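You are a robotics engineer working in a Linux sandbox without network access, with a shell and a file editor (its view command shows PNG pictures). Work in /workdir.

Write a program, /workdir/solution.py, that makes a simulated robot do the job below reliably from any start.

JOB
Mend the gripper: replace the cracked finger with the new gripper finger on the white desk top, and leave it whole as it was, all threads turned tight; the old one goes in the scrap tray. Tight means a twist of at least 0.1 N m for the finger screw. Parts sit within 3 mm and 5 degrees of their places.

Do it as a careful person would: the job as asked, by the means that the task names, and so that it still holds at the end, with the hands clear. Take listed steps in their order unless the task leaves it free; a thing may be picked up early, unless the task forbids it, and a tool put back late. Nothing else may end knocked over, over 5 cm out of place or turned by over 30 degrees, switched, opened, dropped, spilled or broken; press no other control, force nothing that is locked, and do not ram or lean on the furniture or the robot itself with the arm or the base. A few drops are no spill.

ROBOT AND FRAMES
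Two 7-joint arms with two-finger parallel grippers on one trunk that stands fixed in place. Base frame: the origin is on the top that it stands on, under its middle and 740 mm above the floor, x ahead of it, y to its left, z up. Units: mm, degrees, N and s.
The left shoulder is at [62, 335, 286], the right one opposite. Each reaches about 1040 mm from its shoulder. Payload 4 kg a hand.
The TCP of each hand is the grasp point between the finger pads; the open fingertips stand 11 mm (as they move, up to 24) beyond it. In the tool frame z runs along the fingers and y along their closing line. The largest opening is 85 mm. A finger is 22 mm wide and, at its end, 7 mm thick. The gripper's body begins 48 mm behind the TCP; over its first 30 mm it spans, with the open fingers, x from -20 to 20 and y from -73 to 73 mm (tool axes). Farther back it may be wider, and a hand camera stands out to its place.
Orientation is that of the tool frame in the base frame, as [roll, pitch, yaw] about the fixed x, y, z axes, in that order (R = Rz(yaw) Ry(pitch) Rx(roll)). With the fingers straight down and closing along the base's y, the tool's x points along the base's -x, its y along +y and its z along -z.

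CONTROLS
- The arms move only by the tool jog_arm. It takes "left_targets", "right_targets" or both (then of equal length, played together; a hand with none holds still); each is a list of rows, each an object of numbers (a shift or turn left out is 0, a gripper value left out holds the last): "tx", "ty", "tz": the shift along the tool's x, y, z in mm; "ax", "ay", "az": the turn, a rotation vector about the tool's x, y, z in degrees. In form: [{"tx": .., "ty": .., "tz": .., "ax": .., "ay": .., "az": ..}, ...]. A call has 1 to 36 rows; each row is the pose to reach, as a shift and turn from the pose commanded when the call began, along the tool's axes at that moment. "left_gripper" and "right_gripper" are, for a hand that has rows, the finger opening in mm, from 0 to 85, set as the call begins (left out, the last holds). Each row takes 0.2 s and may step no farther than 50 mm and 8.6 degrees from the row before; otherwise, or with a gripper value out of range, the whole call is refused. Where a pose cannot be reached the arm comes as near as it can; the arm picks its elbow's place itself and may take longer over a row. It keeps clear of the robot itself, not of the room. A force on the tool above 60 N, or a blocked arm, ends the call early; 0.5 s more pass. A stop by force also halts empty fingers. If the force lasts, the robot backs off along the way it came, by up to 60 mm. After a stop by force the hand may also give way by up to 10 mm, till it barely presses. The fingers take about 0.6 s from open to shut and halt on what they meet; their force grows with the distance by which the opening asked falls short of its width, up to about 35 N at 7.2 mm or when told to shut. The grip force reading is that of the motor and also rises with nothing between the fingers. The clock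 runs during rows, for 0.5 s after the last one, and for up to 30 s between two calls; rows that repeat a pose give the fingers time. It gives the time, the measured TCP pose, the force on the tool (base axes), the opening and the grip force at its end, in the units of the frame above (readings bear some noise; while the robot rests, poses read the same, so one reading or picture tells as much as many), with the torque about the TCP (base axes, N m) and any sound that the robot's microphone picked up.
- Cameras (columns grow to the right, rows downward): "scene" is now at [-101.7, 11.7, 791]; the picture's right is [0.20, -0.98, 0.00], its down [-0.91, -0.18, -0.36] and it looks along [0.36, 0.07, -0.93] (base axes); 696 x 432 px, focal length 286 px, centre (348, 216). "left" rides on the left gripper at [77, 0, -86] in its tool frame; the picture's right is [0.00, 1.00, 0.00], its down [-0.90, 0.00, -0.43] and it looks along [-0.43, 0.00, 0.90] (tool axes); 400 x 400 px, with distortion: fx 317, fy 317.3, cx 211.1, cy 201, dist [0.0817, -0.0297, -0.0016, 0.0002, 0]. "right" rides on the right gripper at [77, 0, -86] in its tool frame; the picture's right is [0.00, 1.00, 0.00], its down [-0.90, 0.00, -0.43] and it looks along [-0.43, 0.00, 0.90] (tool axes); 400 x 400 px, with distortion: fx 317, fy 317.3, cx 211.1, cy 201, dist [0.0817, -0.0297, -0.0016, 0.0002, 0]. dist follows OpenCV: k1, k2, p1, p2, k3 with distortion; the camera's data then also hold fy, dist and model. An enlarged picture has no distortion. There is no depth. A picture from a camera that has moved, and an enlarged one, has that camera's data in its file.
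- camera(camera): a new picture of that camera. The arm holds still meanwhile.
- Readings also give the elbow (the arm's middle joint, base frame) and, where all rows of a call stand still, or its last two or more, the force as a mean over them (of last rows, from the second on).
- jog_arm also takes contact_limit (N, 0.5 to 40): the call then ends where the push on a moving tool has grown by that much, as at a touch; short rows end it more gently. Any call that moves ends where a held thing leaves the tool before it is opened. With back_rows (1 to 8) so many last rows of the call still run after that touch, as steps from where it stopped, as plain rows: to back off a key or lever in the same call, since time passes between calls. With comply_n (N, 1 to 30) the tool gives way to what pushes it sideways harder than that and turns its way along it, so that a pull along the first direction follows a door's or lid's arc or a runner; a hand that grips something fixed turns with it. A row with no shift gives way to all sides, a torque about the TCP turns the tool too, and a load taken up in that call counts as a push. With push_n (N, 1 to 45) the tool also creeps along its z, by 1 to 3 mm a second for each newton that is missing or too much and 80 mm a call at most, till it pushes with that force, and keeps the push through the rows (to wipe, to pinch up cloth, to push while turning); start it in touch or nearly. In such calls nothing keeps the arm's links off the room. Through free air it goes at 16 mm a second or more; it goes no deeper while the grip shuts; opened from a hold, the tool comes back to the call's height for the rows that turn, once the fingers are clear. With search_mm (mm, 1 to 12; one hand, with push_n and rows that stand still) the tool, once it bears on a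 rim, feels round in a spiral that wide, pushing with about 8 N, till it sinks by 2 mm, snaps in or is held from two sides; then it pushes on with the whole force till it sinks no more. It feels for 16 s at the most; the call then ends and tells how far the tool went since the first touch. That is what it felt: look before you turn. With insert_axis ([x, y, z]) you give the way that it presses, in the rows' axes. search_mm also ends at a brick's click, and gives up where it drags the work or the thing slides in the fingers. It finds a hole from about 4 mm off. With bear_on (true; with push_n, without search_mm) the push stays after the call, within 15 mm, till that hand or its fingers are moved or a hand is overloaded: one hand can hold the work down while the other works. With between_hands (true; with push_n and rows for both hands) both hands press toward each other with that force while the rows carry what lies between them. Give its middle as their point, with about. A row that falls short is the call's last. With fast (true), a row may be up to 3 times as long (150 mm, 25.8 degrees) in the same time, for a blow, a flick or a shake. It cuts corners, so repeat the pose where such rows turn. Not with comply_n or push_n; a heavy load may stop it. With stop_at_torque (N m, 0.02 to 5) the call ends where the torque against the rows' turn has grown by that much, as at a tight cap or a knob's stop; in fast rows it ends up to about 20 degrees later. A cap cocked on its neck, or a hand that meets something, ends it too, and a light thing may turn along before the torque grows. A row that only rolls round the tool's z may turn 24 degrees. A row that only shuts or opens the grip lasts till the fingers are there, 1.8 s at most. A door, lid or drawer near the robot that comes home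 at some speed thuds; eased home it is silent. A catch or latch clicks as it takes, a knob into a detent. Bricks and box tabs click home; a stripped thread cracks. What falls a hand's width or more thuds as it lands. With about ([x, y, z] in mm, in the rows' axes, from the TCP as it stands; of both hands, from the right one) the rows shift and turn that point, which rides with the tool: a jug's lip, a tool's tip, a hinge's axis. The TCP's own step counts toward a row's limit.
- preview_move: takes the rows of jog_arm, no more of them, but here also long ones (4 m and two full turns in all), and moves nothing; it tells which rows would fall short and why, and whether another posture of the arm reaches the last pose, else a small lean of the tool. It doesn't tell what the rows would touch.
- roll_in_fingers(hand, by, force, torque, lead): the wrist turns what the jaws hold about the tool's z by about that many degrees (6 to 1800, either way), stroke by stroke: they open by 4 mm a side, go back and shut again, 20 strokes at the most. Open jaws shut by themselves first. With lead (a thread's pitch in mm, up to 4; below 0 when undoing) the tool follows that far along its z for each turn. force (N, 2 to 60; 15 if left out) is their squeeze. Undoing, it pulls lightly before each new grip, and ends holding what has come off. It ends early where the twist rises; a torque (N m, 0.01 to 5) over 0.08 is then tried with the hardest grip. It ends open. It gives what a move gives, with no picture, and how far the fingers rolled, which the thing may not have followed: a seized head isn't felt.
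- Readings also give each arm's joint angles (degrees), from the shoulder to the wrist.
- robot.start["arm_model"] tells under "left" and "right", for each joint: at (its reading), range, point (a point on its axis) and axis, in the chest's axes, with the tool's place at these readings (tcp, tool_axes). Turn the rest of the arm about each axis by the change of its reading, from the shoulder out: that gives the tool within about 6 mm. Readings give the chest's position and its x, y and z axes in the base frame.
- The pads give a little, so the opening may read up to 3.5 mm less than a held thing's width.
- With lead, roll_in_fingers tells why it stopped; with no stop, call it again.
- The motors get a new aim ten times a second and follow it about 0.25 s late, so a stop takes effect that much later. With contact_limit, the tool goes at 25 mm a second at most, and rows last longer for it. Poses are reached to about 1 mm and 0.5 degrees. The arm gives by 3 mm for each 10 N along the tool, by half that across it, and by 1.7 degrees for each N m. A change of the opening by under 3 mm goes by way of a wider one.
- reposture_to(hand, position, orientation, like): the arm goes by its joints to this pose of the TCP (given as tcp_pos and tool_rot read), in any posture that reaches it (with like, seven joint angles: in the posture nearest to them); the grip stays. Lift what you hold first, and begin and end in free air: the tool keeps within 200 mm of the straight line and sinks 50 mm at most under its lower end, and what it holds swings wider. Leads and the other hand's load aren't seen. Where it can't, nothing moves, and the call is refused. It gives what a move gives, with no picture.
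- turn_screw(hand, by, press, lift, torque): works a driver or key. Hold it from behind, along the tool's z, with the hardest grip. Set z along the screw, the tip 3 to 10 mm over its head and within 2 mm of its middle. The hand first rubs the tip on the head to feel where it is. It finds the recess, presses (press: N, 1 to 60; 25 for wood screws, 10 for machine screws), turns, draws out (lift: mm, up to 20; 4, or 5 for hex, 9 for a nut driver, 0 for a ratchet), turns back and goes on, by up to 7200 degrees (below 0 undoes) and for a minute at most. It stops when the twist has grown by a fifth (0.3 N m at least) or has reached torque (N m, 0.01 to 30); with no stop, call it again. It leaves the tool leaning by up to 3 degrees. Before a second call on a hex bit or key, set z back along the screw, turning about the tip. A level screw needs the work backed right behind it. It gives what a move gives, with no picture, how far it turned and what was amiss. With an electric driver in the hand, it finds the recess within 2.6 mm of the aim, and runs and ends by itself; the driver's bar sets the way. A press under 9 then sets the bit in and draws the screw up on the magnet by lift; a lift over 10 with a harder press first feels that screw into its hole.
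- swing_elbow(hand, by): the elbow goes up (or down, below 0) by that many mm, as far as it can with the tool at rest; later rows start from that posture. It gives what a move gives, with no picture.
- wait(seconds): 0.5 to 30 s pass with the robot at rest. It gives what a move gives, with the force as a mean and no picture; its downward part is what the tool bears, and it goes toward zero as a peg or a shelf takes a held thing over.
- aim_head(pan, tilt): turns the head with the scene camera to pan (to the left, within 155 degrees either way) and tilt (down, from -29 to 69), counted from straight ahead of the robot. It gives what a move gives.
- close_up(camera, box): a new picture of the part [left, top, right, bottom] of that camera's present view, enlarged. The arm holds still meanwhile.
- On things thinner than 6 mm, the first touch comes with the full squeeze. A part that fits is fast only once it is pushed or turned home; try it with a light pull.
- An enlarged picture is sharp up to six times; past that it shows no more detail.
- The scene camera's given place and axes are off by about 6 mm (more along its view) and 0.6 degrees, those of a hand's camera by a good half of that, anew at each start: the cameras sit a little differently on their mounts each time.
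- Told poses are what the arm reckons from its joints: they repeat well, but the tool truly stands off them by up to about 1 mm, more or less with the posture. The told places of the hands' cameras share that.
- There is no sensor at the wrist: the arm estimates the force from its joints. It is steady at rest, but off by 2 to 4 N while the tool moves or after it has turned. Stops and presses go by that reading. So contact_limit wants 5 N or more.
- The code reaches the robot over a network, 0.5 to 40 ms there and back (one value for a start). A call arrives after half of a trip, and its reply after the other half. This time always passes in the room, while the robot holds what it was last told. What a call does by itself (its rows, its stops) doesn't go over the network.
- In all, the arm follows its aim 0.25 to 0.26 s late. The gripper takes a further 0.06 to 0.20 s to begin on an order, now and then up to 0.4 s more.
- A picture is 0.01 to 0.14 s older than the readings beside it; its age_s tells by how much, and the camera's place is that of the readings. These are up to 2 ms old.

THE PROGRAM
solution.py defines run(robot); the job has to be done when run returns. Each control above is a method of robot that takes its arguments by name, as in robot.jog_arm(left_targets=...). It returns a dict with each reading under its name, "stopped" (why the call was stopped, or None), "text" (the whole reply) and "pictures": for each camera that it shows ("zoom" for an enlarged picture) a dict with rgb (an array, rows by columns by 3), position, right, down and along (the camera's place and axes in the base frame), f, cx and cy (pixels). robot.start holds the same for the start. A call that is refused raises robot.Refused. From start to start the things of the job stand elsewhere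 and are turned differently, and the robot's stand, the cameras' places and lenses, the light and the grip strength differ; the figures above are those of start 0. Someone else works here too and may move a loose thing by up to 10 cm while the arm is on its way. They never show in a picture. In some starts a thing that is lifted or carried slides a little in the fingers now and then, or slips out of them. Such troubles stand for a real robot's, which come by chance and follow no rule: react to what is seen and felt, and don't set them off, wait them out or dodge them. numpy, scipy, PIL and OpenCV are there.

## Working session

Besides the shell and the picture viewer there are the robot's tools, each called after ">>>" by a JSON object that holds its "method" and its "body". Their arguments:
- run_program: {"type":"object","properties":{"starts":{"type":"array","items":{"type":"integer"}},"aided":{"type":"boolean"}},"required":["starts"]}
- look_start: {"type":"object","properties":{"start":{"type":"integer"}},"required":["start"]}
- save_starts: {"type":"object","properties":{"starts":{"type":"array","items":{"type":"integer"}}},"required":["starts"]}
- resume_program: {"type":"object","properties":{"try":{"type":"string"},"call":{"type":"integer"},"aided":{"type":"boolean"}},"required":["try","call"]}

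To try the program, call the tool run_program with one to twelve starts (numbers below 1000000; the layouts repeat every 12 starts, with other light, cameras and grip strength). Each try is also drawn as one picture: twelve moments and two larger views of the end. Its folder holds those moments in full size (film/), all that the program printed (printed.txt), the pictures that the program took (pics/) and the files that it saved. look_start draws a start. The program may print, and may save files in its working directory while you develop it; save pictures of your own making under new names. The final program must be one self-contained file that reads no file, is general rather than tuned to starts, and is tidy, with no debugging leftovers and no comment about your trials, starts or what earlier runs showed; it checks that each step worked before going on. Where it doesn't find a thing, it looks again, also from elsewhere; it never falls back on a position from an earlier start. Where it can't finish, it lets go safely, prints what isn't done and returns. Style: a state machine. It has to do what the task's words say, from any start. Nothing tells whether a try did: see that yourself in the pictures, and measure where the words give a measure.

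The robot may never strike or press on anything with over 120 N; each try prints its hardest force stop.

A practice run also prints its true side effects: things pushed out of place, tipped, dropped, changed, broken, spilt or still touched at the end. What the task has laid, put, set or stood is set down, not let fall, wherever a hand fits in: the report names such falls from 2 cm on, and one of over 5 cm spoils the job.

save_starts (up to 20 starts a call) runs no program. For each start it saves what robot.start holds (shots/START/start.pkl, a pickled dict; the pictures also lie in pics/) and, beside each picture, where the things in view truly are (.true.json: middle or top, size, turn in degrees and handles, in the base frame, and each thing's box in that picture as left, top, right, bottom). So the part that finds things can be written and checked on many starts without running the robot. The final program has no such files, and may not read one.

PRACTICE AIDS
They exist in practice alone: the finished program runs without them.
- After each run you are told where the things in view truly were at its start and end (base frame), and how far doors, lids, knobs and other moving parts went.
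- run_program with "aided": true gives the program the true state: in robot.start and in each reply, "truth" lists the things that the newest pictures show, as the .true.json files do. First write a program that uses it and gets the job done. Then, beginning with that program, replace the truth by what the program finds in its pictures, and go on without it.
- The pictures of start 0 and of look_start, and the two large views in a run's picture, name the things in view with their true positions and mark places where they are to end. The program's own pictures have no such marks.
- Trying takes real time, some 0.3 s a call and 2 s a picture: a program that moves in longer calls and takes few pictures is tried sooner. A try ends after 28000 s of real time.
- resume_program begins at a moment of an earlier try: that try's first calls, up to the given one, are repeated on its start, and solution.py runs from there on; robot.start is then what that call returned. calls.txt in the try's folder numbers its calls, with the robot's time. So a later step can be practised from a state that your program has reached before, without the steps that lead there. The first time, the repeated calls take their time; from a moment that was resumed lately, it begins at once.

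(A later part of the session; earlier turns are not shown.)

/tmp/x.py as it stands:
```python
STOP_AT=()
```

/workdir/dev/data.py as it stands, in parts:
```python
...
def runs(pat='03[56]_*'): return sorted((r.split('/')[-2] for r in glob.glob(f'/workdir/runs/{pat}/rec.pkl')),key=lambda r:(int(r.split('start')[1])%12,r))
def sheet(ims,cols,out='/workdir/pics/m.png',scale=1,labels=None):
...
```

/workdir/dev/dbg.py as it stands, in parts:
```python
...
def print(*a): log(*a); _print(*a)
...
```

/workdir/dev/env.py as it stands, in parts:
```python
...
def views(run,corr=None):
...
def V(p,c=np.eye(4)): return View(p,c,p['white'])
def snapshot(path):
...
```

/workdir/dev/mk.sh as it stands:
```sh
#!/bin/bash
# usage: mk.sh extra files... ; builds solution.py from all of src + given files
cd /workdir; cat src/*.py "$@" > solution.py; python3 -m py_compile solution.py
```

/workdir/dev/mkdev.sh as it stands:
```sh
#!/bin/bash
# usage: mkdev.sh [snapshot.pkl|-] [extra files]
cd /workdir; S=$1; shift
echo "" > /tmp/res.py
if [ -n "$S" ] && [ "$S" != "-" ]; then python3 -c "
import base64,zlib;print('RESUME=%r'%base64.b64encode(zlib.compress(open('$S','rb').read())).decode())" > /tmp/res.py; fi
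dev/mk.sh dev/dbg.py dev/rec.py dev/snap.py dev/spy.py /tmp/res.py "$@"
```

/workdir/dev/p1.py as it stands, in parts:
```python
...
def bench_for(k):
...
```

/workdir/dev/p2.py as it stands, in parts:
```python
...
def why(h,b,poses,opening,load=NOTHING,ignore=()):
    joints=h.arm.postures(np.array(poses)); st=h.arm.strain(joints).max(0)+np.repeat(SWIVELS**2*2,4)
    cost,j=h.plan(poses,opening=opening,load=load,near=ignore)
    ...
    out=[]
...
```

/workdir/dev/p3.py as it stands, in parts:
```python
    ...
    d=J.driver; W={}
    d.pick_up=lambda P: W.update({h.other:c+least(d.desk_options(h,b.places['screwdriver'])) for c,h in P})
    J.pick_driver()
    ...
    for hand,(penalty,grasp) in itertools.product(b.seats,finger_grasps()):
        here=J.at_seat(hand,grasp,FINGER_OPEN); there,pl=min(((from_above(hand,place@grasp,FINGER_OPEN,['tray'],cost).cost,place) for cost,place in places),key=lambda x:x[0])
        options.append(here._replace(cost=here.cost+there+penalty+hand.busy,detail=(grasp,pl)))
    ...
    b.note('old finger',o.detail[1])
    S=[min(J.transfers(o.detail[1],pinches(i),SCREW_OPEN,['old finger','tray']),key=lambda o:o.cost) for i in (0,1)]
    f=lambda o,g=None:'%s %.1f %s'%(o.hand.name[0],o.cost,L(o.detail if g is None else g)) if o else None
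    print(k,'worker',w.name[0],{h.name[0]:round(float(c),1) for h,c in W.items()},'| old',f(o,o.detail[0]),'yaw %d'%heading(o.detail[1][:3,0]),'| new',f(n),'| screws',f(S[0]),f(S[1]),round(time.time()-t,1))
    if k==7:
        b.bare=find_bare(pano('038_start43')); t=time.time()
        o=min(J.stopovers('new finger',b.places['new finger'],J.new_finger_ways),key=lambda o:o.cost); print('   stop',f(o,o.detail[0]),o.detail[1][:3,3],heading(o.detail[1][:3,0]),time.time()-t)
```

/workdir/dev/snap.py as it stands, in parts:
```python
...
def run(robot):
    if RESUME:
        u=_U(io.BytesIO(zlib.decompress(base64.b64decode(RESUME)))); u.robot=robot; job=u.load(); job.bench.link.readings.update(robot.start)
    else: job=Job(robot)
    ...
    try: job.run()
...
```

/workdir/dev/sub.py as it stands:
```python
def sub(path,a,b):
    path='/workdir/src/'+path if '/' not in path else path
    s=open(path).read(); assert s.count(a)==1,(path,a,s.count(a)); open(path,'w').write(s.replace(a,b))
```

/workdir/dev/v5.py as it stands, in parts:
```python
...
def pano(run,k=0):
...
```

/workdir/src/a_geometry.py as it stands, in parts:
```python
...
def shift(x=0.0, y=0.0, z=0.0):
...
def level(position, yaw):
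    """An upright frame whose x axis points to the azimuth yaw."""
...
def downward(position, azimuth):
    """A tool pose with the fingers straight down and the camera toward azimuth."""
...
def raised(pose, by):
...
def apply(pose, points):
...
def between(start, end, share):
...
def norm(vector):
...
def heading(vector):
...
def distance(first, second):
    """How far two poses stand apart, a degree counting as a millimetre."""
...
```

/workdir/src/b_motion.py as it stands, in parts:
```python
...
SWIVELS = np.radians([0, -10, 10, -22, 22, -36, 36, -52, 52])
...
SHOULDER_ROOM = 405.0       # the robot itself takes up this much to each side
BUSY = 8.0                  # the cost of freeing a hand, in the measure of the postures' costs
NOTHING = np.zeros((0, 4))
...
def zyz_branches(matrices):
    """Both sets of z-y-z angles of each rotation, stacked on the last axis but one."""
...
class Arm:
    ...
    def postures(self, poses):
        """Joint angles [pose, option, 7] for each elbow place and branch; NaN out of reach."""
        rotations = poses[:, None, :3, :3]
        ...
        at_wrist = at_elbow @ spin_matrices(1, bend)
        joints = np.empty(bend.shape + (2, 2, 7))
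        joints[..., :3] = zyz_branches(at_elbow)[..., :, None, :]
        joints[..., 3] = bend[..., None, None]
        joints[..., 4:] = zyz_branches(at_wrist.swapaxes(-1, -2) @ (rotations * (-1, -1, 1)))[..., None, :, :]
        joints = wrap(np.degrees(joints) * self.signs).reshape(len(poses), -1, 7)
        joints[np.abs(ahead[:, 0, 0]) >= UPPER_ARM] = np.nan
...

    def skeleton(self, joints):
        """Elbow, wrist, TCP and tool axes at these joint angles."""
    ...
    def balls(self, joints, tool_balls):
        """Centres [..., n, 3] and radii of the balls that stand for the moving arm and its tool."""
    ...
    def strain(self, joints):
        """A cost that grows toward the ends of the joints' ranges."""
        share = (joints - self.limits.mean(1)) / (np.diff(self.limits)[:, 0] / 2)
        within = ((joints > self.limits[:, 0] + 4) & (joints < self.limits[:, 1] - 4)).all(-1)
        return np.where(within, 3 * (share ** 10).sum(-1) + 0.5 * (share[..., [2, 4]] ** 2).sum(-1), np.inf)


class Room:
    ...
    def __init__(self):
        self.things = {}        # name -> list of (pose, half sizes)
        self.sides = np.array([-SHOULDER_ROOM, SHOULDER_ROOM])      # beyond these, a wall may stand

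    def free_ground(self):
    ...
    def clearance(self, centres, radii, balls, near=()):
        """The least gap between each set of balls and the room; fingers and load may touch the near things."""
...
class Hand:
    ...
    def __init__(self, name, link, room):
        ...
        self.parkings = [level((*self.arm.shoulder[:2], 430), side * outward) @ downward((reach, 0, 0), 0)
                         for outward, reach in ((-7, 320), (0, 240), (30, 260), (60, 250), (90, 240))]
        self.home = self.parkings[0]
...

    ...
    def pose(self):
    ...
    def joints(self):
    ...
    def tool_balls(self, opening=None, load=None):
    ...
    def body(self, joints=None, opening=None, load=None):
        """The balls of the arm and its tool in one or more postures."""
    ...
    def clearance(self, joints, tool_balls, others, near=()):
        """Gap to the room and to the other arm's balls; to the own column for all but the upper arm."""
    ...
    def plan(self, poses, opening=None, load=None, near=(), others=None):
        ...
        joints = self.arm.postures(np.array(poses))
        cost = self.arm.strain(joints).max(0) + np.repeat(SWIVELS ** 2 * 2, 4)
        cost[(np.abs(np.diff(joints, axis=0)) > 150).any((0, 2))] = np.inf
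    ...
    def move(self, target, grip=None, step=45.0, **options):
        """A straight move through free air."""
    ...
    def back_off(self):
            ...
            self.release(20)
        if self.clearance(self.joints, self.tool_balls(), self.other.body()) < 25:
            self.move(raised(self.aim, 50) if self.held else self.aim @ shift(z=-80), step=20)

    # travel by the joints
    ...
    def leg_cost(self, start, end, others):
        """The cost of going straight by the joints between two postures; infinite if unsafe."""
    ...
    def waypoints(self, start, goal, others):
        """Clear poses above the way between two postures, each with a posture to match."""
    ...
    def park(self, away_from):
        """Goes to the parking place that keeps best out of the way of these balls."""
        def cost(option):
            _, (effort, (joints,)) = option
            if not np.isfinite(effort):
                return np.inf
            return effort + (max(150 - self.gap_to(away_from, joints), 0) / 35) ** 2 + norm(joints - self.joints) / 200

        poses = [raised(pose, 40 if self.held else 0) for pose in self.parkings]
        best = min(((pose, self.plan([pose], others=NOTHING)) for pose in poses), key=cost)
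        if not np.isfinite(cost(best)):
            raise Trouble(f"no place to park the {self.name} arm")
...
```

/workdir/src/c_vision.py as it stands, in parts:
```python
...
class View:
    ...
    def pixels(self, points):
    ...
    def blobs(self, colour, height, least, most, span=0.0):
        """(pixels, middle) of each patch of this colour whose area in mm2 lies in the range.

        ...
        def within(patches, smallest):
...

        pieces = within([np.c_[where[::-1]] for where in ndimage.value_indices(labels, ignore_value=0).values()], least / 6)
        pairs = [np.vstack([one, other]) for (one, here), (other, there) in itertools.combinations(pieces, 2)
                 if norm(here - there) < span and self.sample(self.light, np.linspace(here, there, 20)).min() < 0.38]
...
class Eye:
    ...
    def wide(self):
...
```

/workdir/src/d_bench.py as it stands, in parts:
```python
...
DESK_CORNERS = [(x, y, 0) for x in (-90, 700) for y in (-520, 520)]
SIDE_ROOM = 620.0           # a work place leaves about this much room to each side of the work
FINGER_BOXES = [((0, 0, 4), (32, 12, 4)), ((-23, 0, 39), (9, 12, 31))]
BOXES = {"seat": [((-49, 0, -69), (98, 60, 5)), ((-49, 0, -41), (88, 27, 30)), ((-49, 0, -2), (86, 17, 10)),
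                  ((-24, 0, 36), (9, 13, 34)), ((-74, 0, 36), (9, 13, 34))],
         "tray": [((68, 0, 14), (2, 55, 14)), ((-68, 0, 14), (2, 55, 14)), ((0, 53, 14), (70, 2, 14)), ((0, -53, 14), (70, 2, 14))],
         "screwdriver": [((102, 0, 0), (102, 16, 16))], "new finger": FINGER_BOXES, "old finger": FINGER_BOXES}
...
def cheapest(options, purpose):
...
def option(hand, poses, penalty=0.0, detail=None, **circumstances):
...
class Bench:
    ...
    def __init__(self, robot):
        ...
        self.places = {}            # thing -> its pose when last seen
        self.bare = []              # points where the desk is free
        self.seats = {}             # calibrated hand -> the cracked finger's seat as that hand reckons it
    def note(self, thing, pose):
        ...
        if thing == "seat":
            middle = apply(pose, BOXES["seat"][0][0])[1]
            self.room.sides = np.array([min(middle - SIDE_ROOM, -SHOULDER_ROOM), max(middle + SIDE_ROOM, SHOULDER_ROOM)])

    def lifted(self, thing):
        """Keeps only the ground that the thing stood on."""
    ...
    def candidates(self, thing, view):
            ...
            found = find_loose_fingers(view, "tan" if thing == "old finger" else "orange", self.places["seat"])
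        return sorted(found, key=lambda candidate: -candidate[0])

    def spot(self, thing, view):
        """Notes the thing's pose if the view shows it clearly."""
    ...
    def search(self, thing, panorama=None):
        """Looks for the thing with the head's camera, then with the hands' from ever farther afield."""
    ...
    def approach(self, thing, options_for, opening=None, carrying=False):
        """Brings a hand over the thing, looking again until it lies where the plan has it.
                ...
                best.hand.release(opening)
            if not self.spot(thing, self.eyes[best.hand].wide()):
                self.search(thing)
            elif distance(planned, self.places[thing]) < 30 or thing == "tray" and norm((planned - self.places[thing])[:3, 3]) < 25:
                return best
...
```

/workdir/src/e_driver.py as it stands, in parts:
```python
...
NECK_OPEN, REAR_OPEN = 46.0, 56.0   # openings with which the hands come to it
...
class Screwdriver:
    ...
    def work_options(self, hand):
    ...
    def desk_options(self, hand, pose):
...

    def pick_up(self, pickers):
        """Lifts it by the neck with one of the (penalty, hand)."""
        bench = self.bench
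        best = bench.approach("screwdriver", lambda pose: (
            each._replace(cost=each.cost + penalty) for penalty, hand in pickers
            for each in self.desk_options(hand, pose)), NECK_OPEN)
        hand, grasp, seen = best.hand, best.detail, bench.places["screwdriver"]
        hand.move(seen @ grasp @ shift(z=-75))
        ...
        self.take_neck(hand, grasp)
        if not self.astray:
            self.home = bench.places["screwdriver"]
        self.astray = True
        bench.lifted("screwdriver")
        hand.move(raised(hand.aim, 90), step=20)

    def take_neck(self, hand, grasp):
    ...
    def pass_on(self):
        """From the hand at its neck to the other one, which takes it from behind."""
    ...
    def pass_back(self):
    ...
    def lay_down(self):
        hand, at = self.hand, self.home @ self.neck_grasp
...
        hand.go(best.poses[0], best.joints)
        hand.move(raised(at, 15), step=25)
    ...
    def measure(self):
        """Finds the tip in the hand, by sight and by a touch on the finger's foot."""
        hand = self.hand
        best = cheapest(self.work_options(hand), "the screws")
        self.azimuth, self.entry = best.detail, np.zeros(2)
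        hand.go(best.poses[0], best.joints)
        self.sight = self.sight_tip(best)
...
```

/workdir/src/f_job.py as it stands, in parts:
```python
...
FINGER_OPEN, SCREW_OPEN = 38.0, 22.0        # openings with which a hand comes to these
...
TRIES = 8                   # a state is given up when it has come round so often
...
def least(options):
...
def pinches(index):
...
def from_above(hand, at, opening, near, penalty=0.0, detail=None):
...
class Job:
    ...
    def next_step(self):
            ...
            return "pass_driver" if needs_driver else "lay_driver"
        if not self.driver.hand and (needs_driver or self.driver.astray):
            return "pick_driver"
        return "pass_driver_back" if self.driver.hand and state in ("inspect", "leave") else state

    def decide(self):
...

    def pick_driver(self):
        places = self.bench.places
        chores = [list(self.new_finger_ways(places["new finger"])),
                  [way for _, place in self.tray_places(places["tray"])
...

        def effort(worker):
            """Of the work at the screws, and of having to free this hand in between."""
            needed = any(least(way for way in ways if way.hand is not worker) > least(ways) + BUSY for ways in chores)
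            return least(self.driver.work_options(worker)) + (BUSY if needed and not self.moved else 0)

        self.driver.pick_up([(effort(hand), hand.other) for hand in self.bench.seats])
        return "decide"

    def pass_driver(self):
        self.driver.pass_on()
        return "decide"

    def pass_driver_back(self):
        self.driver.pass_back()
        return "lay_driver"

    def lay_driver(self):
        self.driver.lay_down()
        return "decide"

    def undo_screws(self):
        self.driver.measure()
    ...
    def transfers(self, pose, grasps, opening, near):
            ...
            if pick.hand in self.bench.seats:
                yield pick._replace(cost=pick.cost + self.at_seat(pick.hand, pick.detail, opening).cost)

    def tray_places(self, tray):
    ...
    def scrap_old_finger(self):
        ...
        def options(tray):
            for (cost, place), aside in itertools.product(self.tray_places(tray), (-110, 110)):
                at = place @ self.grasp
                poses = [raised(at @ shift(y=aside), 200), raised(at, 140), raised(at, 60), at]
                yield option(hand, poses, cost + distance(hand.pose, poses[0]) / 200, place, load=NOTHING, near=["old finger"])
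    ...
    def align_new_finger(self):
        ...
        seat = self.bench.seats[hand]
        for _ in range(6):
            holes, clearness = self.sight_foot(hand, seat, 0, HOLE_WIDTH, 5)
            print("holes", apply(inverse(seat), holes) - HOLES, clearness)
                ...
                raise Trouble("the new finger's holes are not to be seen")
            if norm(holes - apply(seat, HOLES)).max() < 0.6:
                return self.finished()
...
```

View /workdir/pics/m.png

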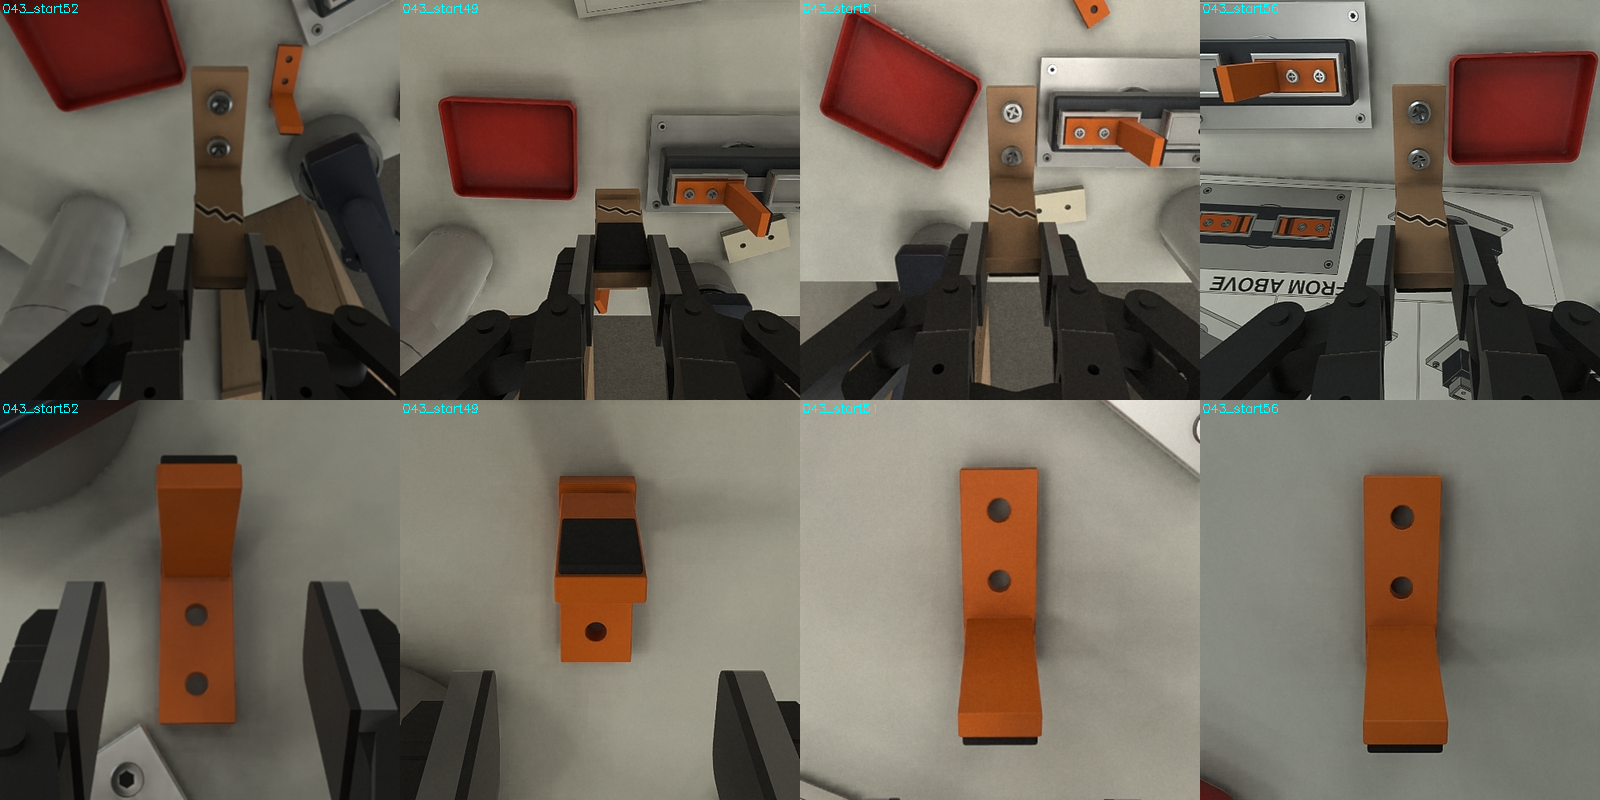

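```bash
cd /workdir; cat > /tmp/a.py <<'E'
exec(open('/workdir/dev/p2.py').read().split("if __name__=='__main__':\n  for k in (3")[0])
J=snapshot('043_start52/snap_0237_stop_over.pkl'); b=J.bench; h=b.hands[0]
print(J.stopover[:3,3],heading(J.stopover[:3,0]),J.stopover[2,2]); at=J.stopover@J.grasp
o=from_above(h,at,FINGER_OPEN,['new finger']); print(o.cost,o.joints,h.joints)
others=h.other.body()
print('clear now',h.clearance(h.joints,h.tool_balls(),others),'goal',h.clearance(o.joints[0],h.tool_balls(),others))
stops=[(h.pose,h.joints),(o.poses[0],o.joints[0])]+list(h.waypoints(h.joints,o.joints[0],others))
for p,j in stops: print(p[:3,3].round(),j.round(),[round(min(h.leg_cost(j,k,others),9999)) for _,k in stops])
for i in (0,1):
  for k in range(2,len(stops)):
    path=np.linspace(stops[i][1],stops[k][1],21); tcp=h.arm.skeleton(path)[2]
    print(i,k,norm(tcp-np.linspace(tcp[0],tcp[-1],21)).max().round(),(tcp[:,2].min()-tcp[[0,-1],2].min()).round(),h.clearance(path,h.tool_balls(),others).round()[::2])
E
python3 /tmp/a.py; grep -n "" runs/043_start52/log.txt | sed -n '/== give_up/,+8p' | cut -c1-200 | head -12
```

```text
[316.49  12.49   0.  ] 45.00000000000001 1.0
0.571908410989555 [[ 34.33  37.63  16.22 107.15 127.19 -72.29 -30.8 ]
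 [ 32.51  47.36  13.65 108.75 122.09 -65.22 -21.27]] [ 42.3  45.8 -31.9  96.5  -5.4  78.9 141.9]
clear now 5.1294772421072 goal 58.126432188111124
[101.  19. 151.] [ 42.  46. -32.  96.  -5.  79. 142.] [25, 9999, 167, 167, 36, 48, 44, 130, 9999, 9999, 9999, 9999]
[306.   2. 151.] [ 34.  38.  16. 107. 127. -72. -31.] [9999, 25, 9999, 9999, 9999, 9999, 9999, 9999, 35, 45, 43, 62]
[377. 291. 430.] [ 7.  1.  0. 83.  0. 96.  0.] [167, 9999, 25, 25, 164, 160, 171, 213, 9999, 9999, 9999, 9999]
[377. 291. 430.] [ 7.  1.  0. 83.  0. 96.  0.] [167, 9999, 25, 25, 164, 160, 171, 213, 9999, 9999, 9999, 9999]
[105.  15. 226.] [ 40.  39. -35.  92.  -8.  90. 139.] [36, 9999, 164, 164, 25, 38, 38, 81, 9999, 9999, 9999, 9999]
[105.  15. 316.] [ 39.  33. -38.  84. -11. 102. 135.] [48, 9999, 160, 160, 38, 25, 37, 89, 9999, 9999, 9999, 9999]
[168.  79. 266.] [ 27.  34. -38.  93.  -4.  98. 146.] [44, 9999, 171, 171, 38, 37, 25, 85, 9999, 9999, 9999, 9999]
[472.  21. 356.] [-16.   9. -55. 102.   2.  38. 120.] [130, 9999, 213, 213, 81, 89, 85, 25, 9999, 9999, 9999, 9999]
[306.   2. 231.] [ 37.  29.  19. 103. 131. -81. -40.] [9999, 35, 9999, 9999, 9999, 9999, 9999, 9999, 25, 36, 35, 58]
[306.   2. 321.] [ 39.  23.  23.  94. 133. -92. -51.] [9999, 45, 9999, 9999, 9999, 9999, 9999, 9999, 36, 25, 39, 61]
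[328.  90. 271.] [ 27.  26.  21. 101. 139. -91. -37.] [9999, 43, 9999, 9999, 9999, 9999, 9999, 9999, 35, 39, 25, 48]
[342. 148. 411.] [   4.   18.    0.   83.  146. -109.  -51.] [9999, 62, 9999, 9999, 9999, 9999, 9999, 9999, 58, 61, 48, 25]
0 2 98.0 0.0 [  5.  41.  79. 105. 131. 140. 125. 116. 127. 123. 121.]
0 3 98.0 0.0 [  5.  41.  79. 105. 131. 140. 125. 116. 127. 123. 121.]
0 4 2.0 0.0 [ 5.  5.  6.  7.  7.  7. 10. 15. 21. 27. 34.]
0 5 9.0 0.0 [ 5.  7.  8. 13. 25. 39. 55. 71. 85. 88. 91.]
0 6 6.0 0.0 [  5.  13.  21.  29.  38.  50.  63.  76.  90. 104. 118.]
0 7 59.0 0.0 [  5.   2.   7.  24.  61. 103. 121.  96.  73.  53.  44.]
0 8 373.0 -86.0 [  5.  -1.  31. -35. -78. -86. -67. -28.  25.  89. 101.]
0 9 407.0 -73.0 [  5.  -3.  36. -40. -74. -64. -15.  18.  74. 134. 138.]
0 10 414.0 -79.0 [   5.   -3.   22.  -63. -108. -106.  -70.  -48.    5.   68.   99.]
0 11 490.0 -57.0 [  5.  15.   1. -80. -32.  58. 108. 128. 104. 116. 124.]
1 2 426.0 0.0 [ 58.   9. -86. -37.  32.  73.  84.  73.  60.  61. 121.]
1 3 426.0 0.0 [ 58.   9. -86. -37.  32.  73.  84.  73.  60.  61. 121.]
1 4 366.0 -48.0 [  58.   46.  -23.  -71.  -98. -103.  -75.  -16.   57.   22.   34.]
1 5 393.0 -4.0 [  58.   37.  -36.  -84. -108. -108.  -72.    0.  101.   66.   91.]
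1 6 369.0 -18.0 [  58.   37.  -41.  -96. -127. -135. -109.  -58.   25.   90.  118.]
1 7 260.0 0.0 [ 58.  64.   4. -41.   2.  42.  63.  67.  59.  45.  44.]
1 8 2.0 0.0 [ 58.  61.  65.  72.  80.  84.  87.  90.  94.  97. 101.]
1 9 11.0 0.0 [ 58.  65.  79.  84.  90. 103. 115. 123. 131. 142. 138.]
1 10 8.0 0.0 [58. 60. 68. 68. 68. 80. 81. 82. 88. 97. 99.]
1 11 32.0 0.0 [ 58.  65.  67.  74.  88.  92. 109. 122. 129. 128. 124.]
384:== give_up call 239 t 525 cpu 31
385:  240 repos t 533.6 l [332.4, -38.6, 146.5] [-180.0, 0.0, -60.0] F [0.5, 0.4, -0.4] op 22.1 39.3 q [53, 30, -1, 98, 1, 52, 6] like [53, 30, 0, 98, 0, 52, 7]  
386:  241 jog_a t 541.4 l [332.3, -38.2, 75.3] [-179.9, 0.0, -60.0] F [0.3, 1.6, -0.1] op 22.1 40.1 q [53, 37, -1, 102, 1, 41, 6]   
387:  242 jog_a t 543.8 l [332.5, -38.9, 62.4] [180.0, 0.3, -60.0] F [-0.5, -1.2, 0.3] op 22.1 39.7 q [53, 38, -1, 102, 1, 39, 6]  STOP stopped in row 10 (left hand): the force on the tool changed by 
388:  243 jog_a t 544.5 l [332.6, -39.0, 62.2] [180.0, 0.4, -60.0] F [-0.2, 0.3, 3.9] op 22.1 39.9 q [53, 38, -1, 102, 1, 40, 6]   
389:PRESS short 2.30
390:  244 jog_a t 546.0 l [332.5, -38.9, 62.3] [-180.0, 0.3, -60.0] F [0.1, 0.4, -0.2] op 37.6 0.0 q [53, 38, -1, 102, 1, 39, 6]   
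391:== pass_driver_back call 244 t 546 cpu 31
392:MEET 4.054944727137666 0.4775503464711281 [189.37  31.06 259.96] [-0.45  0.78 -0.42]
413:== give_up call 260 t 587 cpu 32
414:  261 repos t 591.3 l [377.1, 291.0, 430.7] [179.8, -0.2, -6.9] F [0.2, 1.6, 0.9] op 46.0 0.1 q [12, 1, 6, 83, 0, 96, 0] like [7, 1, 0, 83, 0, 96, 0]  
415:Not done: fit the new finger; align the new finger; put both screws in the new finger; tighten both screws; check the work.
```

```bash
cd /workdir; grep -h "like" runs/03[789]*/log.txt runs/04*/log.txt | sed 's/.*like //; s/\].*/]/' | python3 -c "
import sys,numpy as np
Q=np.array([eval(l) for l in sys.stdin]); print(len(Q),Q.min(0),Q.max(0)); print(Q[Q[:,5]<20]); print(Q[np.abs(Q[:,2])>60])"; cat > /tmp/a.py <<'E'
exec(open('/workdir/dev/p1.py').read().split("if __name__")[0])
J,b=bench_for(0); print(b.hands[0].arm.limits)
E
python3 /tmp/a.py; cat dev/v5.py
```

```text
548 [-123  -32 -113   27  -69   26 -145] [123  63  55 141  62 111 148]
[]
[[ -17   16  -95  117   17   65  134]
 [  -2    7  -73  109    8   75  122]
 [ -27  -16  -80  136  -21   49 -128]
 [ -27    8 -113  122    8   62  -80]
 [ -33  -17  -98  130  -23   50 -140]
 [  -6    7  -77  116    8   63  143]
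 [  -6   -7  -62  107   -7   76  -64]
 [ -25  -16  -81  136  -22   49 -133]
 [ -17    7 -104  120    8   62  -83]
 [ -35  -18 -101  129  -23   50 -143]
 [  -6    7  -77  116    8   63  143]
 [ -36   -8  -67  128  -53   47  -22]
 [ -25  -16  -81  136  -22   49 -132]
 [ -17    7 -104  120    8   62  -83]
 [ -35  -18 -101  129  -23   50 -143]
 [ -20   21  -63  123   16   60  148]
 [  41    9  -65  124   46   65   97]
 [  35   -7  -63  103   27   79  125]
 [  35   -7  -63  103   27   79  125]
 [ -23  -16  -86  131  -21   52 -140]
 [  13    7  -65   98  -10   67  -45]
 [ -31  -17  -96  127  -22   53 -141]
 [ -16   -6  -66   91   17   99   62]
 [  15    7  -99  116   40   78  100]
 [ -18   16  -97  118   17   65  133]
 [  -4    7  -76  110    8   75  121]
 [ -43   -7  -74  126  -51   49   66]
 [ -44   -7  -75  127  -52   49   67]
 [ -21   -8  -64  138  -10   46 -127]]
[[-175.  175.]
 [-126.  126.]
 [-175.  175.]
 [   2.  145.]
 [-175.  175.]
 [-117.  117.]
 [-175.  175.]]
exec(open('/workdir/dev/env.py').read())
import sys
class Replay:
    def __init__(s,P): s.P=iter(P); s.robot=s; s.start=pickle.load(open('/workdir/shots/1/start.pkl','rb'))
    def call(s,c,**k): return {'pictures':{'zoom':next(s.P)}}
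def pano(run,k=0):
    P=[p for p in load(run) if p['camera']=='scene'][5*k:5*k+5]
    return Eye('scene',Replay(P)).panorama([(x,y,0) for x in(-90,700) for y in(-520,520)])
if __name__=='__main__':
  ims=[]
  for r in sys.argv[1:]:
    v=pano(r); im=np.uint8(np.clip(v.rgb*190,0,255)); B=find_bare(v)
    for u in v.pixels(B): cv2.circle(im,tuple(map(int,u)),4,(0,0,255),-1)
    ims.append(im)
  sheet(ims,2,scale=0.62,labels=sys.argv[1:])
```

```bash
cd /workdir; cat > /tmp/a.py <<'E'
exec(open('/workdir/dev/env.py').read())
ims=[];L=[]
for r in runs('03[56]_*'):
    P=[p for p in views(r) if p['camera']=='scene']
    p=[q for q in P if q['f']<400][-1]; v=V(p)
    g=np.stack(np.meshgrid(np.arange(800,-400,-4),np.arange(800,-800,-4),[0],indexing='ij'),-1)[:,:,0]
    px=v.pixels(g).astype(np.float32); im=cv2.remap(p['rgb'],px[...,0],px[...,1],cv2.INTER_LINEAR)
    for side in(1,-1):
        for o,re in((-7,320),(0,240),(30,260),(60,250),(90,240)):
            x,y=60+re*np.cos(np.radians(o)),side*(330+re*np.sin(np.radians(o))); cv2.circle(im,(int((800-y)/4),int((800-x)/4)),3,(0,0,255),-1)
    ims.append(im); L.append('L%d'%p['layout'])
sheet(ims,4,labels=L)
E
python3 /tmp/a.py
```

```text
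(no output)
```

View /workdir/pics/m.png

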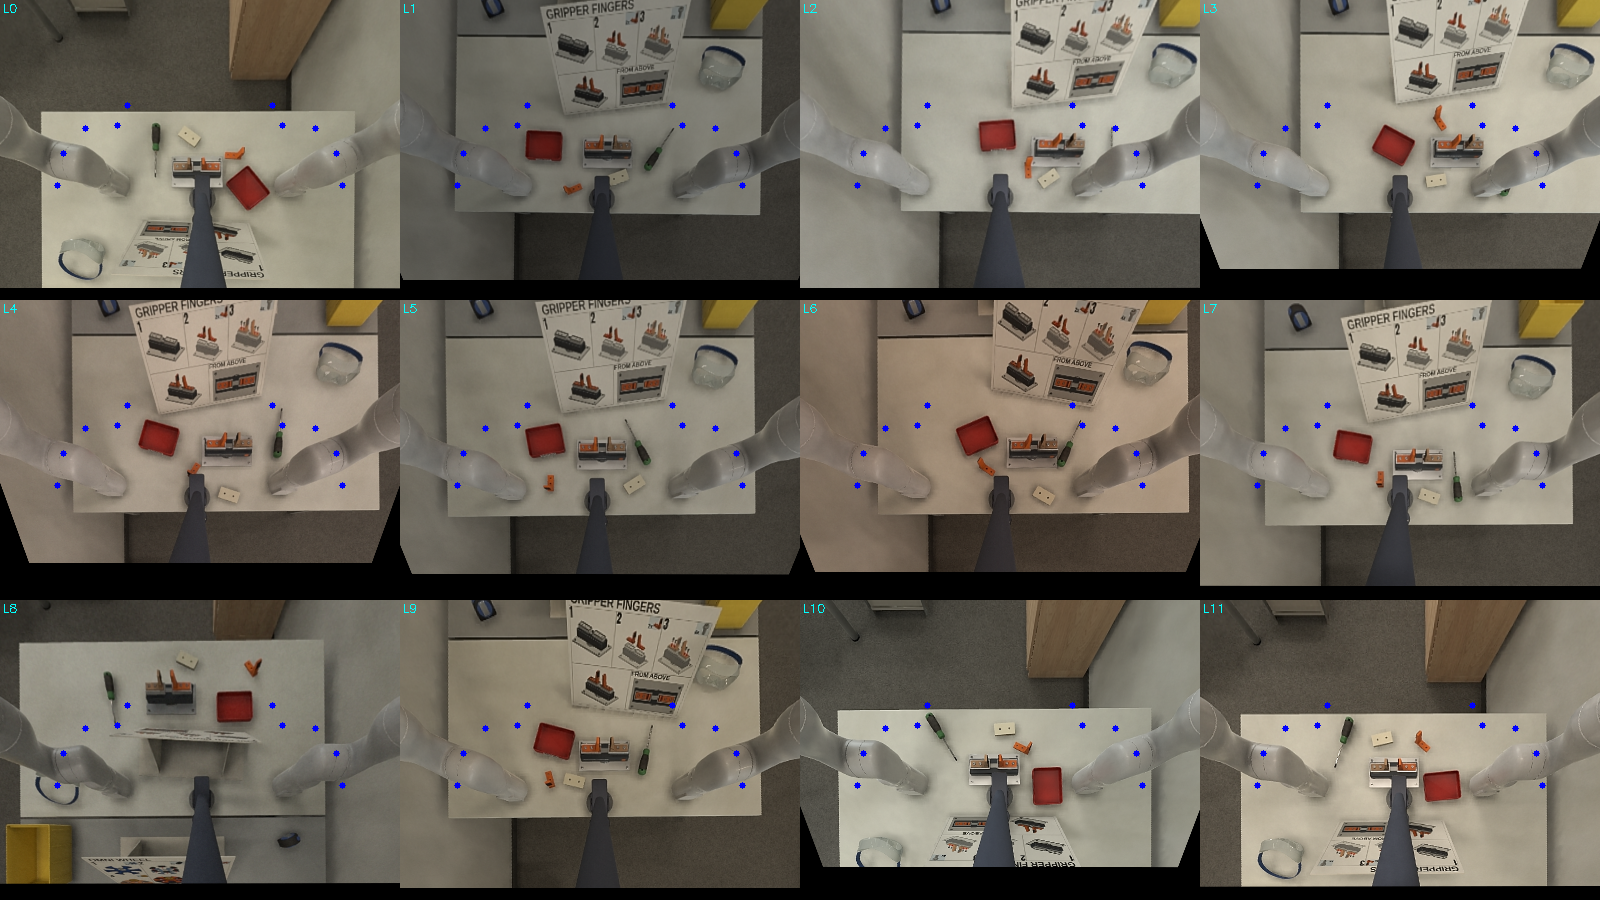

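```bash
cd /workdir; cat > /tmp/e.py <<'E'
import sys; sys.path.insert(0,'dev')
from sub import sub
# one wrist branch
sub('b_motion.py','''        """Joint angles [pose, option, 7] for each elbow place and branch; NaN out of reach."""''','''        """Joint angles [pose, option, 7] for each elbow place and branch of the shoulder; NaN out of reach."""''')
sub('b_motion.py','''        joints = np.empty(bend.shape + (2, 2, 7))
        joints[..., :3] = zyz_branches(at_elbow)[..., :, None, :]
        joints[..., 3] = bend[..., None, None]
        joints[..., 4:] = zyz_branches(at_wrist.swapaxes(-1, -2) @ (rotations * (-1, -1, 1)))[..., None, :, :]
''','''        joints = np.empty(bend.shape + (2, 7))
        joints[..., :3] = zyz_branches(at_elbow)
        joints[..., 3] = bend[..., None]
        joints[..., 4:] = zyz_branches(at_wrist.swapaxes(-1, -2) @ (rotations * (-1, -1, 1)))[..., :1, :]
''')
sub('b_motion.py','np.repeat(SWIVELS ** 2 * 2, 4)','np.repeat(SWIVELS ** 2 * 2, 2)')
sub('b_motion.py','''        """A cost that grows toward the ends of the joints' ranges."""''','''        """A cost that grows toward the ends of the joints' ranges and toward a straight elbow or wrist."""''')
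sub('b_motion.py','''        return np.where(within, 3 * (share ** 10).sum(-1) + 0.5 * (share[..., [2, 4]] ** 2).sum(-1), np.inf)''','''        straight = (np.maximum(35 - joints[..., [3, 5]], 0) / 12) ** 2
        return np.where(within, 3 * (share ** 10).sum(-1) + (0.5 * share[..., [2, 4]] ** 2 + straight).sum(-1), np.inf)''')
sub('/workdir/dev/p2.py','SWIVELS**2*2,4','SWIVELS**2*2,2')
# room middle, parking
sub('b_motion.py','''        self.sides = np.array([-SHOULDER_ROOM, SHOULDER_ROOM])      # beyond these, a wall may stand
''','''        self.middle = None      # of the work

    @property
    def sides(self):
        """Beyond these, a wall may stand."""
        right, left = (0, 0) if self.middle is None else self.middle[1] + (-SIDE_ROOM, SIDE_ROOM)
        return min(right, -SHOULDER_ROOM), max(left, SHOULDER_ROOM)
'''.replace('self.middle[1] + (-SIDE_ROOM, SIDE_ROOM)','(self.middle[1] - SIDE_ROOM, self.middle[1] + SIDE_ROOM)'))
sub('b_motion.py','''BUSY = 8.0 ''','''SIDE_ROOM = 620.0           # a work place leaves about this much room to each side of the work
BUSY = 8.0 ''')
sub('d_bench.py','''SIDE_ROOM = 620.0           # a work place leaves about this much room to each side of the work
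''','')
sub('d_bench.py','''            middle = apply(pose, BOXES["seat"][0][0])[1]
            self.room.sides = np.array([min(middle - SIDE_ROOM, -SHOULDER_ROOM), max(middle + SIDE_ROOM, SHOULDER_ROOM)])
''','''            self.room.middle = apply(pose, BOXES["seat"][0][0])
''')
sub('b_motion.py','((-7, 320), (0, 240), (30, 260), (60, 250), (90, 240))]','((-7, 320), (0, 240), (30, 260), (30, 190), (60, 250), (60, 190), (90, 240))]')
sub('b_motion.py','''        """Goes to the parking place that keeps best out of the way of these balls."""
        def cost(option):
            _, (effort, (joints,)) = option
            if not np.isfinite(effort):
                return np.inf
''','''        """Goes to the parking place that keeps best out of the way of these balls.

        A hand that holds something stays over the desk, abreast of the work, and moves no more than it must."""
        def cost(option):
            pose, (effort, (joints,)) = option
            if not np.isfinite(effort):
                return np.inf
            if self.held:
                effort += ((pose[0, 3] - self.room.middle[0]) / 90) ** 2 + 5 * (distance(self.pose, pose) > 10)
''')
sub('b_motion.py','''        if self.clearance(self.joints, self.tool_balls(), self.other.body()) < 25:
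            self.move(raised(self.aim, 50) if self.held else self.aim @ shift(z=-80), step=20)
''','''        target = raised(self.aim, 50) if self.held else self.aim @ shift(z=-80)
        hemmed_in = self.clearance(self.joints, self.tool_balls(), self.other.body()) < 15
        if hemmed_in and np.nanmin(self.arm.strain(self.arm.postures(target[None]))) < 10:
            self.move(target, step=20)
''')
# border blobs, refuted places
sub('c_vision.py','''        pieces = within([np.c_[where[::-1]] for where in ndimage.value_indices(labels, ignore_value=0).values()], least / 6)
''','''        labels[np.isin(labels, np.r_[labels[[0, -1]].ravel(), labels[:, [0, -1]].ravel()])] = 0
        pieces = within([np.c_[where[::-1]] for where in ndimage.value_indices(labels, ignore_value=0).values()], least / 6)
''')
sub('c_vision.py','''of each patch of this colour whose area''','''of each whole patch of this colour whose area''')
sub('d_bench.py','''        self.bare = [] ''','''        self.misses = []            # points where a closer look did not bear out what was seen
        self.bare = [] ''')
sub('d_bench.py','''        return sorted(found, key=lambda candidate: -candidate[0])''','''        found = [(score - 0.04 * sum(norm(pose[:3, 3] - miss) < 30 for miss in self.misses), pose) for score, pose in found]
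        return sorted(found, key=lambda candidate: -candidate[0])''')
sub('d_bench.py','''            if not self.spot(thing, self.eyes[best.hand].wide()):
                self.search(thing)''','''            if not self.spot(thing, self.eyes[best.hand].wide()):
                self.misses.append(planned[:3, 3])
                self.search(thing)''')
sub('f_job.py','''itertools.product(self.tray_places(tray), (-110, 110)):''','''itertools.product(self.tray_places(tray), (-125, 125)):''')
sub('f_job.py','''[raised(at @ shift(y=aside), 200), raised(at, 140)''','''[at @ shift(35, aside, -230), raised(at, 140)''')
# driver
sub('e_driver.py','''    def pick_up(self, pickers):
        """Lifts it by the neck with one of the (penalty, hand)."""
        bench = self.bench
        best = bench.approach("screwdriver", lambda pose: (
            each._replace(cost=each.cost + penalty) for penalty, hand in pickers
            for each in self.desk_options(hand, pose)), NECK_OPEN)
''','''    def way_home(self, hand, grasp):
        at = self.home @ grasp
        return option(hand, [raised(at, 90), at, at @ shift(z=-150)], opening=NECK_OPEN, load=NOTHING, near=["screwdriver"])

    def pick_up(self, sequel):
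        """Lifts it by the neck; sequel gives the cost of what follows, for a hand and a grasp."""
        bench = self.bench
        best = bench.approach("screwdriver", lambda pose: (
            each._replace(cost=each.cost + sequel(hand, each.detail)) for hand in bench.hands
            for each in self.desk_options(hand, pose) if np.isfinite(each.cost)), NECK_OPEN)
''')
sub('e_driver.py','''        hand, at = self.hand, self.home @ self.neck_grasp
        best = cheapest([option(hand, [raised(at, 90), at, at @ shift(z=-150)], load=NOTHING, near=["screwdriver"])], "the screwdriver's place")
        hand.go''','''        hand = self.hand
        best = cheapest([self.way_home(hand, self.neck_grasp)], "the screwdriver's place")
        at = best.poses[1]
        hand.go''')
sub('e_driver.py','''        if not self.astray:
            self.home = bench.places["screwdriver"]
        self.astray = True
        bench.lifted("screwdriver")
''','''        if not self.astray:
            self.home = bench.places["screwdriver"]
        self.astray = True
        bench.note("screwdriver", self.home)
        bench.lifted("screwdriver")
''')
sub('f_job.py','''    def pick_driver(self):
        places = self.bench.places
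        chores = [list(self.new_finger_ways(places["new finger"])),
                  [way for _, place in self.tray_places(places["tray"])
                   for way in self.transfers(place, pinches(1), SCREW_OPEN, ["old finger"])]]

        def effort(worker):
            """Of the work at the screws, and of having to free this hand in between."""
            needed = any(least(way for way in ways if way.hand is not worker) > least(ways) + BUSY for ways in chores)
            return least(self.driver.work_options(worker)) + (BUSY if needed and not self.moved else 0)

        self.driver.pick_up([(effort(hand), hand.other) for hand in self.bench.seats])
        return "decide"
''','''    def pick_driver(self):
        bench, driver = self.bench, self.driver
        efforts = {hand.other: least(driver.work_options(hand)) for hand in bench.seats}
        if len(self.undone) < 2:
            chores = [list(self.new_finger_ways(bench.places["new finger"])),
                      [way for _, place in self.tray_places(bench.places["tray"])
                       for way in self.transfers(place, pinches(1), SCREW_OPEN, ["old finger"])]]
            for hand in efforts:
                efforts[hand] += BUSY * any(least(way for way in ways if way.hand is hand) > least(ways) + BUSY for ways in chores)
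        for hand in efforts if driver.astray else ():
            efforts[hand] += least(driver.desk_options(hand, driver.home))
        driver.pick_up(lambda hand, _: efforts.get(hand, np.inf))
        return "decide"

    def retrieve_driver(self):
        """Picks up a fallen screwdriver that is needed no more."""
        driver = self.driver
        regrasped = {hand: 2 * BUSY + least(driver.desk_options(hand, driver.home)) for hand in self.bench.hands}
        driver.pick_up(lambda hand, grasp: min(driver.way_home(hand, grasp).cost, regrasped[hand]))
        return "decide"
''')
sub('f_job.py','''    def lay_driver(self):
''','''    def lay_driver(self):
        if not np.isfinite(self.driver.way_home(self.driver.hand, self.driver.neck_grasp).cost):
            self.driver.pass_on()
            self.driver.pass_back()
''')
sub('f_job.py','''        if not self.driver.hand and (needs_driver or self.driver.astray):
            return "pick_driver"
        return "pass_driver_back" if self.driver.hand and state in ("inspect", "leave") else state
''','''        if needs_driver:
            return state if self.driver.hand else "pick_driver"
        if self.driver.astray and (state in ("inspect", "leave") or self.visits[state] >= TRIES / 2):
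            return "pass_driver_back" if self.driver.hand else "retrieve_driver"
        return state
''')
sub('f_job.py','''                yield pick._replace(cost=pick.cost + self.at_seat(pick.hand, pick.detail, opening).cost)
''','''                there = self.at_seat(pick.hand, pick.detail, opening)
                way = np.nan_to_num(np.abs(there.joints[0] - pick.joints[-1]).max()) / 70
                yield pick._replace(cost=pick.cost + there.cost + way)
''')
E
python3 /tmp/e.py; python3 - <<'E'
import re
s=open('/workdir/dev/p3.py').read()
s=s.replace("d.pick_up=lambda P: W.update({h.other:c+least(d.desk_options(h,b.places['screwdriver'])) for c,h in P})","d.pick_up=lambda f: W.update({h.other:f(h,None)+least(d.desk_options(h,b.places['screwdriver'])) for h in b.hands})")
s=s.replace("['tray'],cost","['old finger'],cost").replace("['old finger','tray']","['old finger']").replace("if k==7:","if k in(4,7):").replace("pano('038_start43')","pano({7:'038_start43',4:'043_start52'}[k])")
open('/workdir/dev/p3.py','w').write(s)
E
python3 dev/p3.py 2>&1 | cut -c1-200
```

```text
0 worker r {'r': 2.4, 'l': 8.6} | old l 7.0 az180 lean 0 yaw 29 | new l 1.8 az180 lean 0 | screws l 4.2 az0 lean 0 l 8.3 az180 lean 0 1.9
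1 worker l {'r': 8.8, 'l': 3.4} | old r 4.7 az0 lean 0 yaw -30 | new r 1.0 az180 lean 0 | screws r 3.5 az0 lean 0 r 6.8 az0 lean 0 1.9
2 worker l {'r': inf, 'l': 12.3} | old l 20.1 az0 lean 0 yaw -149 | new l 11.4 az0 lean 0 | screws l 11.7 az0 lean 0 l 14.2 az0 lean 12 2.1
3 worker l {'r': inf, 'l': 14.0} | old l 20.6 az0 lean 0 yaw -149 | new l 9.1 az0 lean 0 | screws l 11.4 az0 lean 0 l 14.6 az0 lean 12 2.0
4 worker r {'r': 1.3, 'l': 9.9} | old l 5.3 az0 lean 15 yaw -59 | new l inf az180 lean 45 | screws l 4.5 az0 lean 0 l 5.3 az0 lean 12 2.0
   stop l 10.4 az180 lean 45 [308.  -8.   0.] -90.00000000000001 12.361668109893799
5 worker r {'r': 3.5, 'l': 4.4} | old l 6.0 az0 lean 15 yaw -30 | new l 7.6 az0 lean 45 | screws l 4.8 az0 lean 12 l 5.8 az0 lean 12 2.1
6 worker r {'r': 2.4, 'l': 11.8} | old l 4.5 az0 lean 15 yaw -59 | new l 2.6 az0 lean 0 | screws l 2.2 az0 lean 0 l 4.8 az0 lean 12 2.6
7 worker r {'r': 4.3, 'l': 19.1} | old l 7.0 az0 lean 15 yaw -30 | new l inf az0 lean 45 | screws l 5.5 az0 lean 12 l 6.3 az0 lean 12 1.9
   stop l 9.1 az0 lean 45 [260. -32.   0.] -90.00000000000001 7.139877796173096
8 worker l {'r': 9.8, 'l': 2.1} | old r 4.1 az0 lean 0 yaw 119 | new r 0.6 az0 lean 0 | screws r 2.2 az0 lean 0 r 5.6 az0 lean 12 3.0
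9 worker l {'r': 9.5, 'l': 2.5} | old r 4.6 az180 lean 0 yaw -59 | new r 1.8 az180 lean -15 | screws r 3.3 az0 lean 0 r 6.8 az0 lean 0 2.2
10 worker r {'r': 2.4, 'l': 8.9} | old l 7.4 az180 lean 0 yaw 0 | new l 1.9 az180 lean 0 | screws l 4.1 az0 lean 0 l 8.6 az180 lean 0 1.9
11 worker r {'r': 2.3, 'l': 8.6} | old l 7.0 az180 lean 0 yaw 29 | new l 3.0 az180 lean -15 | screws l 5.3 az0 lean 0 l 8.3 az180 lean 0 1.9
```

```bash
cd /workdir; cat >> dev/snap.py <<'E'
def upgrade(job):
    b=job.bench
    if not hasattr(b,'misses'):
        b.misses=[]; b.room.middle=apply(b.places['seat'],BOXES['seat'][0][0])
        for h in b.hands:
            side=np.sign(h.arm.shoulder[1])
            h.parkings+=[level((*h.arm.shoulder[:2],430),side*o)@downward((r,0,0),0) for o,r in((30,190),(60,190))]
E
sed -i 's/job.bench.link.readings.update(robot.start)$/job.bench.link.readings.update(robot.start); upgrade(job)/' dev/snap.py
echo "STOP_AT=('tighten_screws',)" > /tmp/x.py; dev/mkdev.sh runs/043_start52/snap_0209_take_old_finger.pkl /tmp/x.py
```

```text
(no output)
```

>>> {"method": "resume_program", "body": {"try": "043_start52", "call": 209, "aided": true}}

```text
start 52: the program ran to its end; ended at 649 s after 119 calls; force stops 0; side effects: gr driver is still touched; picture: runs/044_start52/film.png
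truly, at the start (base frame, mm): gripper finger middle [113.0, 12.0, 35.0], turned -32.0 degrees; gripper finger middle [190.0, -71.0, 109.0], turned 90.0 degrees; cracked finger middle [190.0, -169.0, 109.0], turned -90.0 degrees; scrap tray top [238.0, 148.0, 4.0], turned -106.0 degrees; leaflet middle [470.0, -38.0, 133.0], turned -80.0 degrees; safety goggles middle [530.0, -560.0, 37.0], turned -105.0 degrees; cross screwdriver middle [261.0, -330.0, 15.0], turned -7.0 degrees; scrap tray middle [238.0, 148.0, 14.0], turned -106.0 degrees
truly, at the end (base frame, mm): gripper finger middle [190.0, -169.0, 109.0], turned -90.0 degrees; gripper finger middle [190.0, -71.0, 109.0], turned 90.0 degrees; finger screw middle [190.0, -167.0, 82.0], turned 47.0 degrees; finger screw middle [190.0, -189.0, 82.0], turned 42.0 degrees; cracked finger middle [240.0, 146.0, 39.0], turned -59.0 degrees; scrap tray top [238.0, 148.0, 4.0], turned -106.0 degrees; cross screwdriver middle [226.0, -421.0, 416.0], turned 65.0 degrees; screw holder middle [13.0, -127.0, 7.0], turned -108.0 degrees; leaflet middle [470.0, -38.0, 133.0], turned -80.0 degrees; scrap tray middle [238.0, 148.0, 14.0], turned -106.0 degrees
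== take_old_finger call 209 t 466 cpu 1
== scrap_old_finger call 220 t 481 cpu 2
short 0.11111260566397707
== take_new_finger call 228 t 492 cpu 2
== stop_over call 237 t 517 cpu 14
== take_new_finger call 244 t 540 cpu 14
== fit_new_finger call 253 t 557 cpu 16
short 1.5999999999999943
== align_new_finger call 260 t 566 cpu 16
holes [[2.39 0.43 0.  ]
 [2.54 0.45 0.  ]] [0.61 0.55]
holes [[-0.33  0.6   0.  ]
 [-0.23  0.57  0.  ]] [0.61 0.55]
holes [[ 0.43 -0.16  0.  ]
 [ 0.39 -0.12  0.  ]] [0.62 0.55]
== take_screw call 284 t 586 cpu 17
heads [[0.57 0.44 8.  ]
 [0.38 0.64 8.  ]] [0.57 0.44]
== set_screw call 298 t 610 cpu 18
try 0 0 -0.40000000000000574
in 1.2000000000000006
== take_screw call 307 t 622 cpu 18
heads [[ 3.68 -0.34  8.  ]
 [ 1.78  0.39  8.  ]] [0.12 0.42]
== set_screw call 319 t 637 cpu 20
try 0 0 -0.9495418457642167
in -1.5495418457642278
== tighten_screws call 328 t 649 cpu 20
Not done: tighten both screws; check the work; put the screwdriver back.
end call 328 t 649.3
```

```bash
cd /workdir; cat > /tmp/e.py <<'E'
import sys; sys.path.insert(0,'dev')
from sub import sub
sub('f_job.py','''        for _ in range(6):
            holes, clearness''','''        for tolerance in (0.6, 0.6, 0.7, 0.7, 0.8, 0.8):
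            holes, clearness''')
sub('f_job.py','HOLES)).max() < 0.6:','HOLES)).max() < tolerance:')
E
python3 /tmp/e.py; dev/mkdev.sh -
```

```text
(no output)
```

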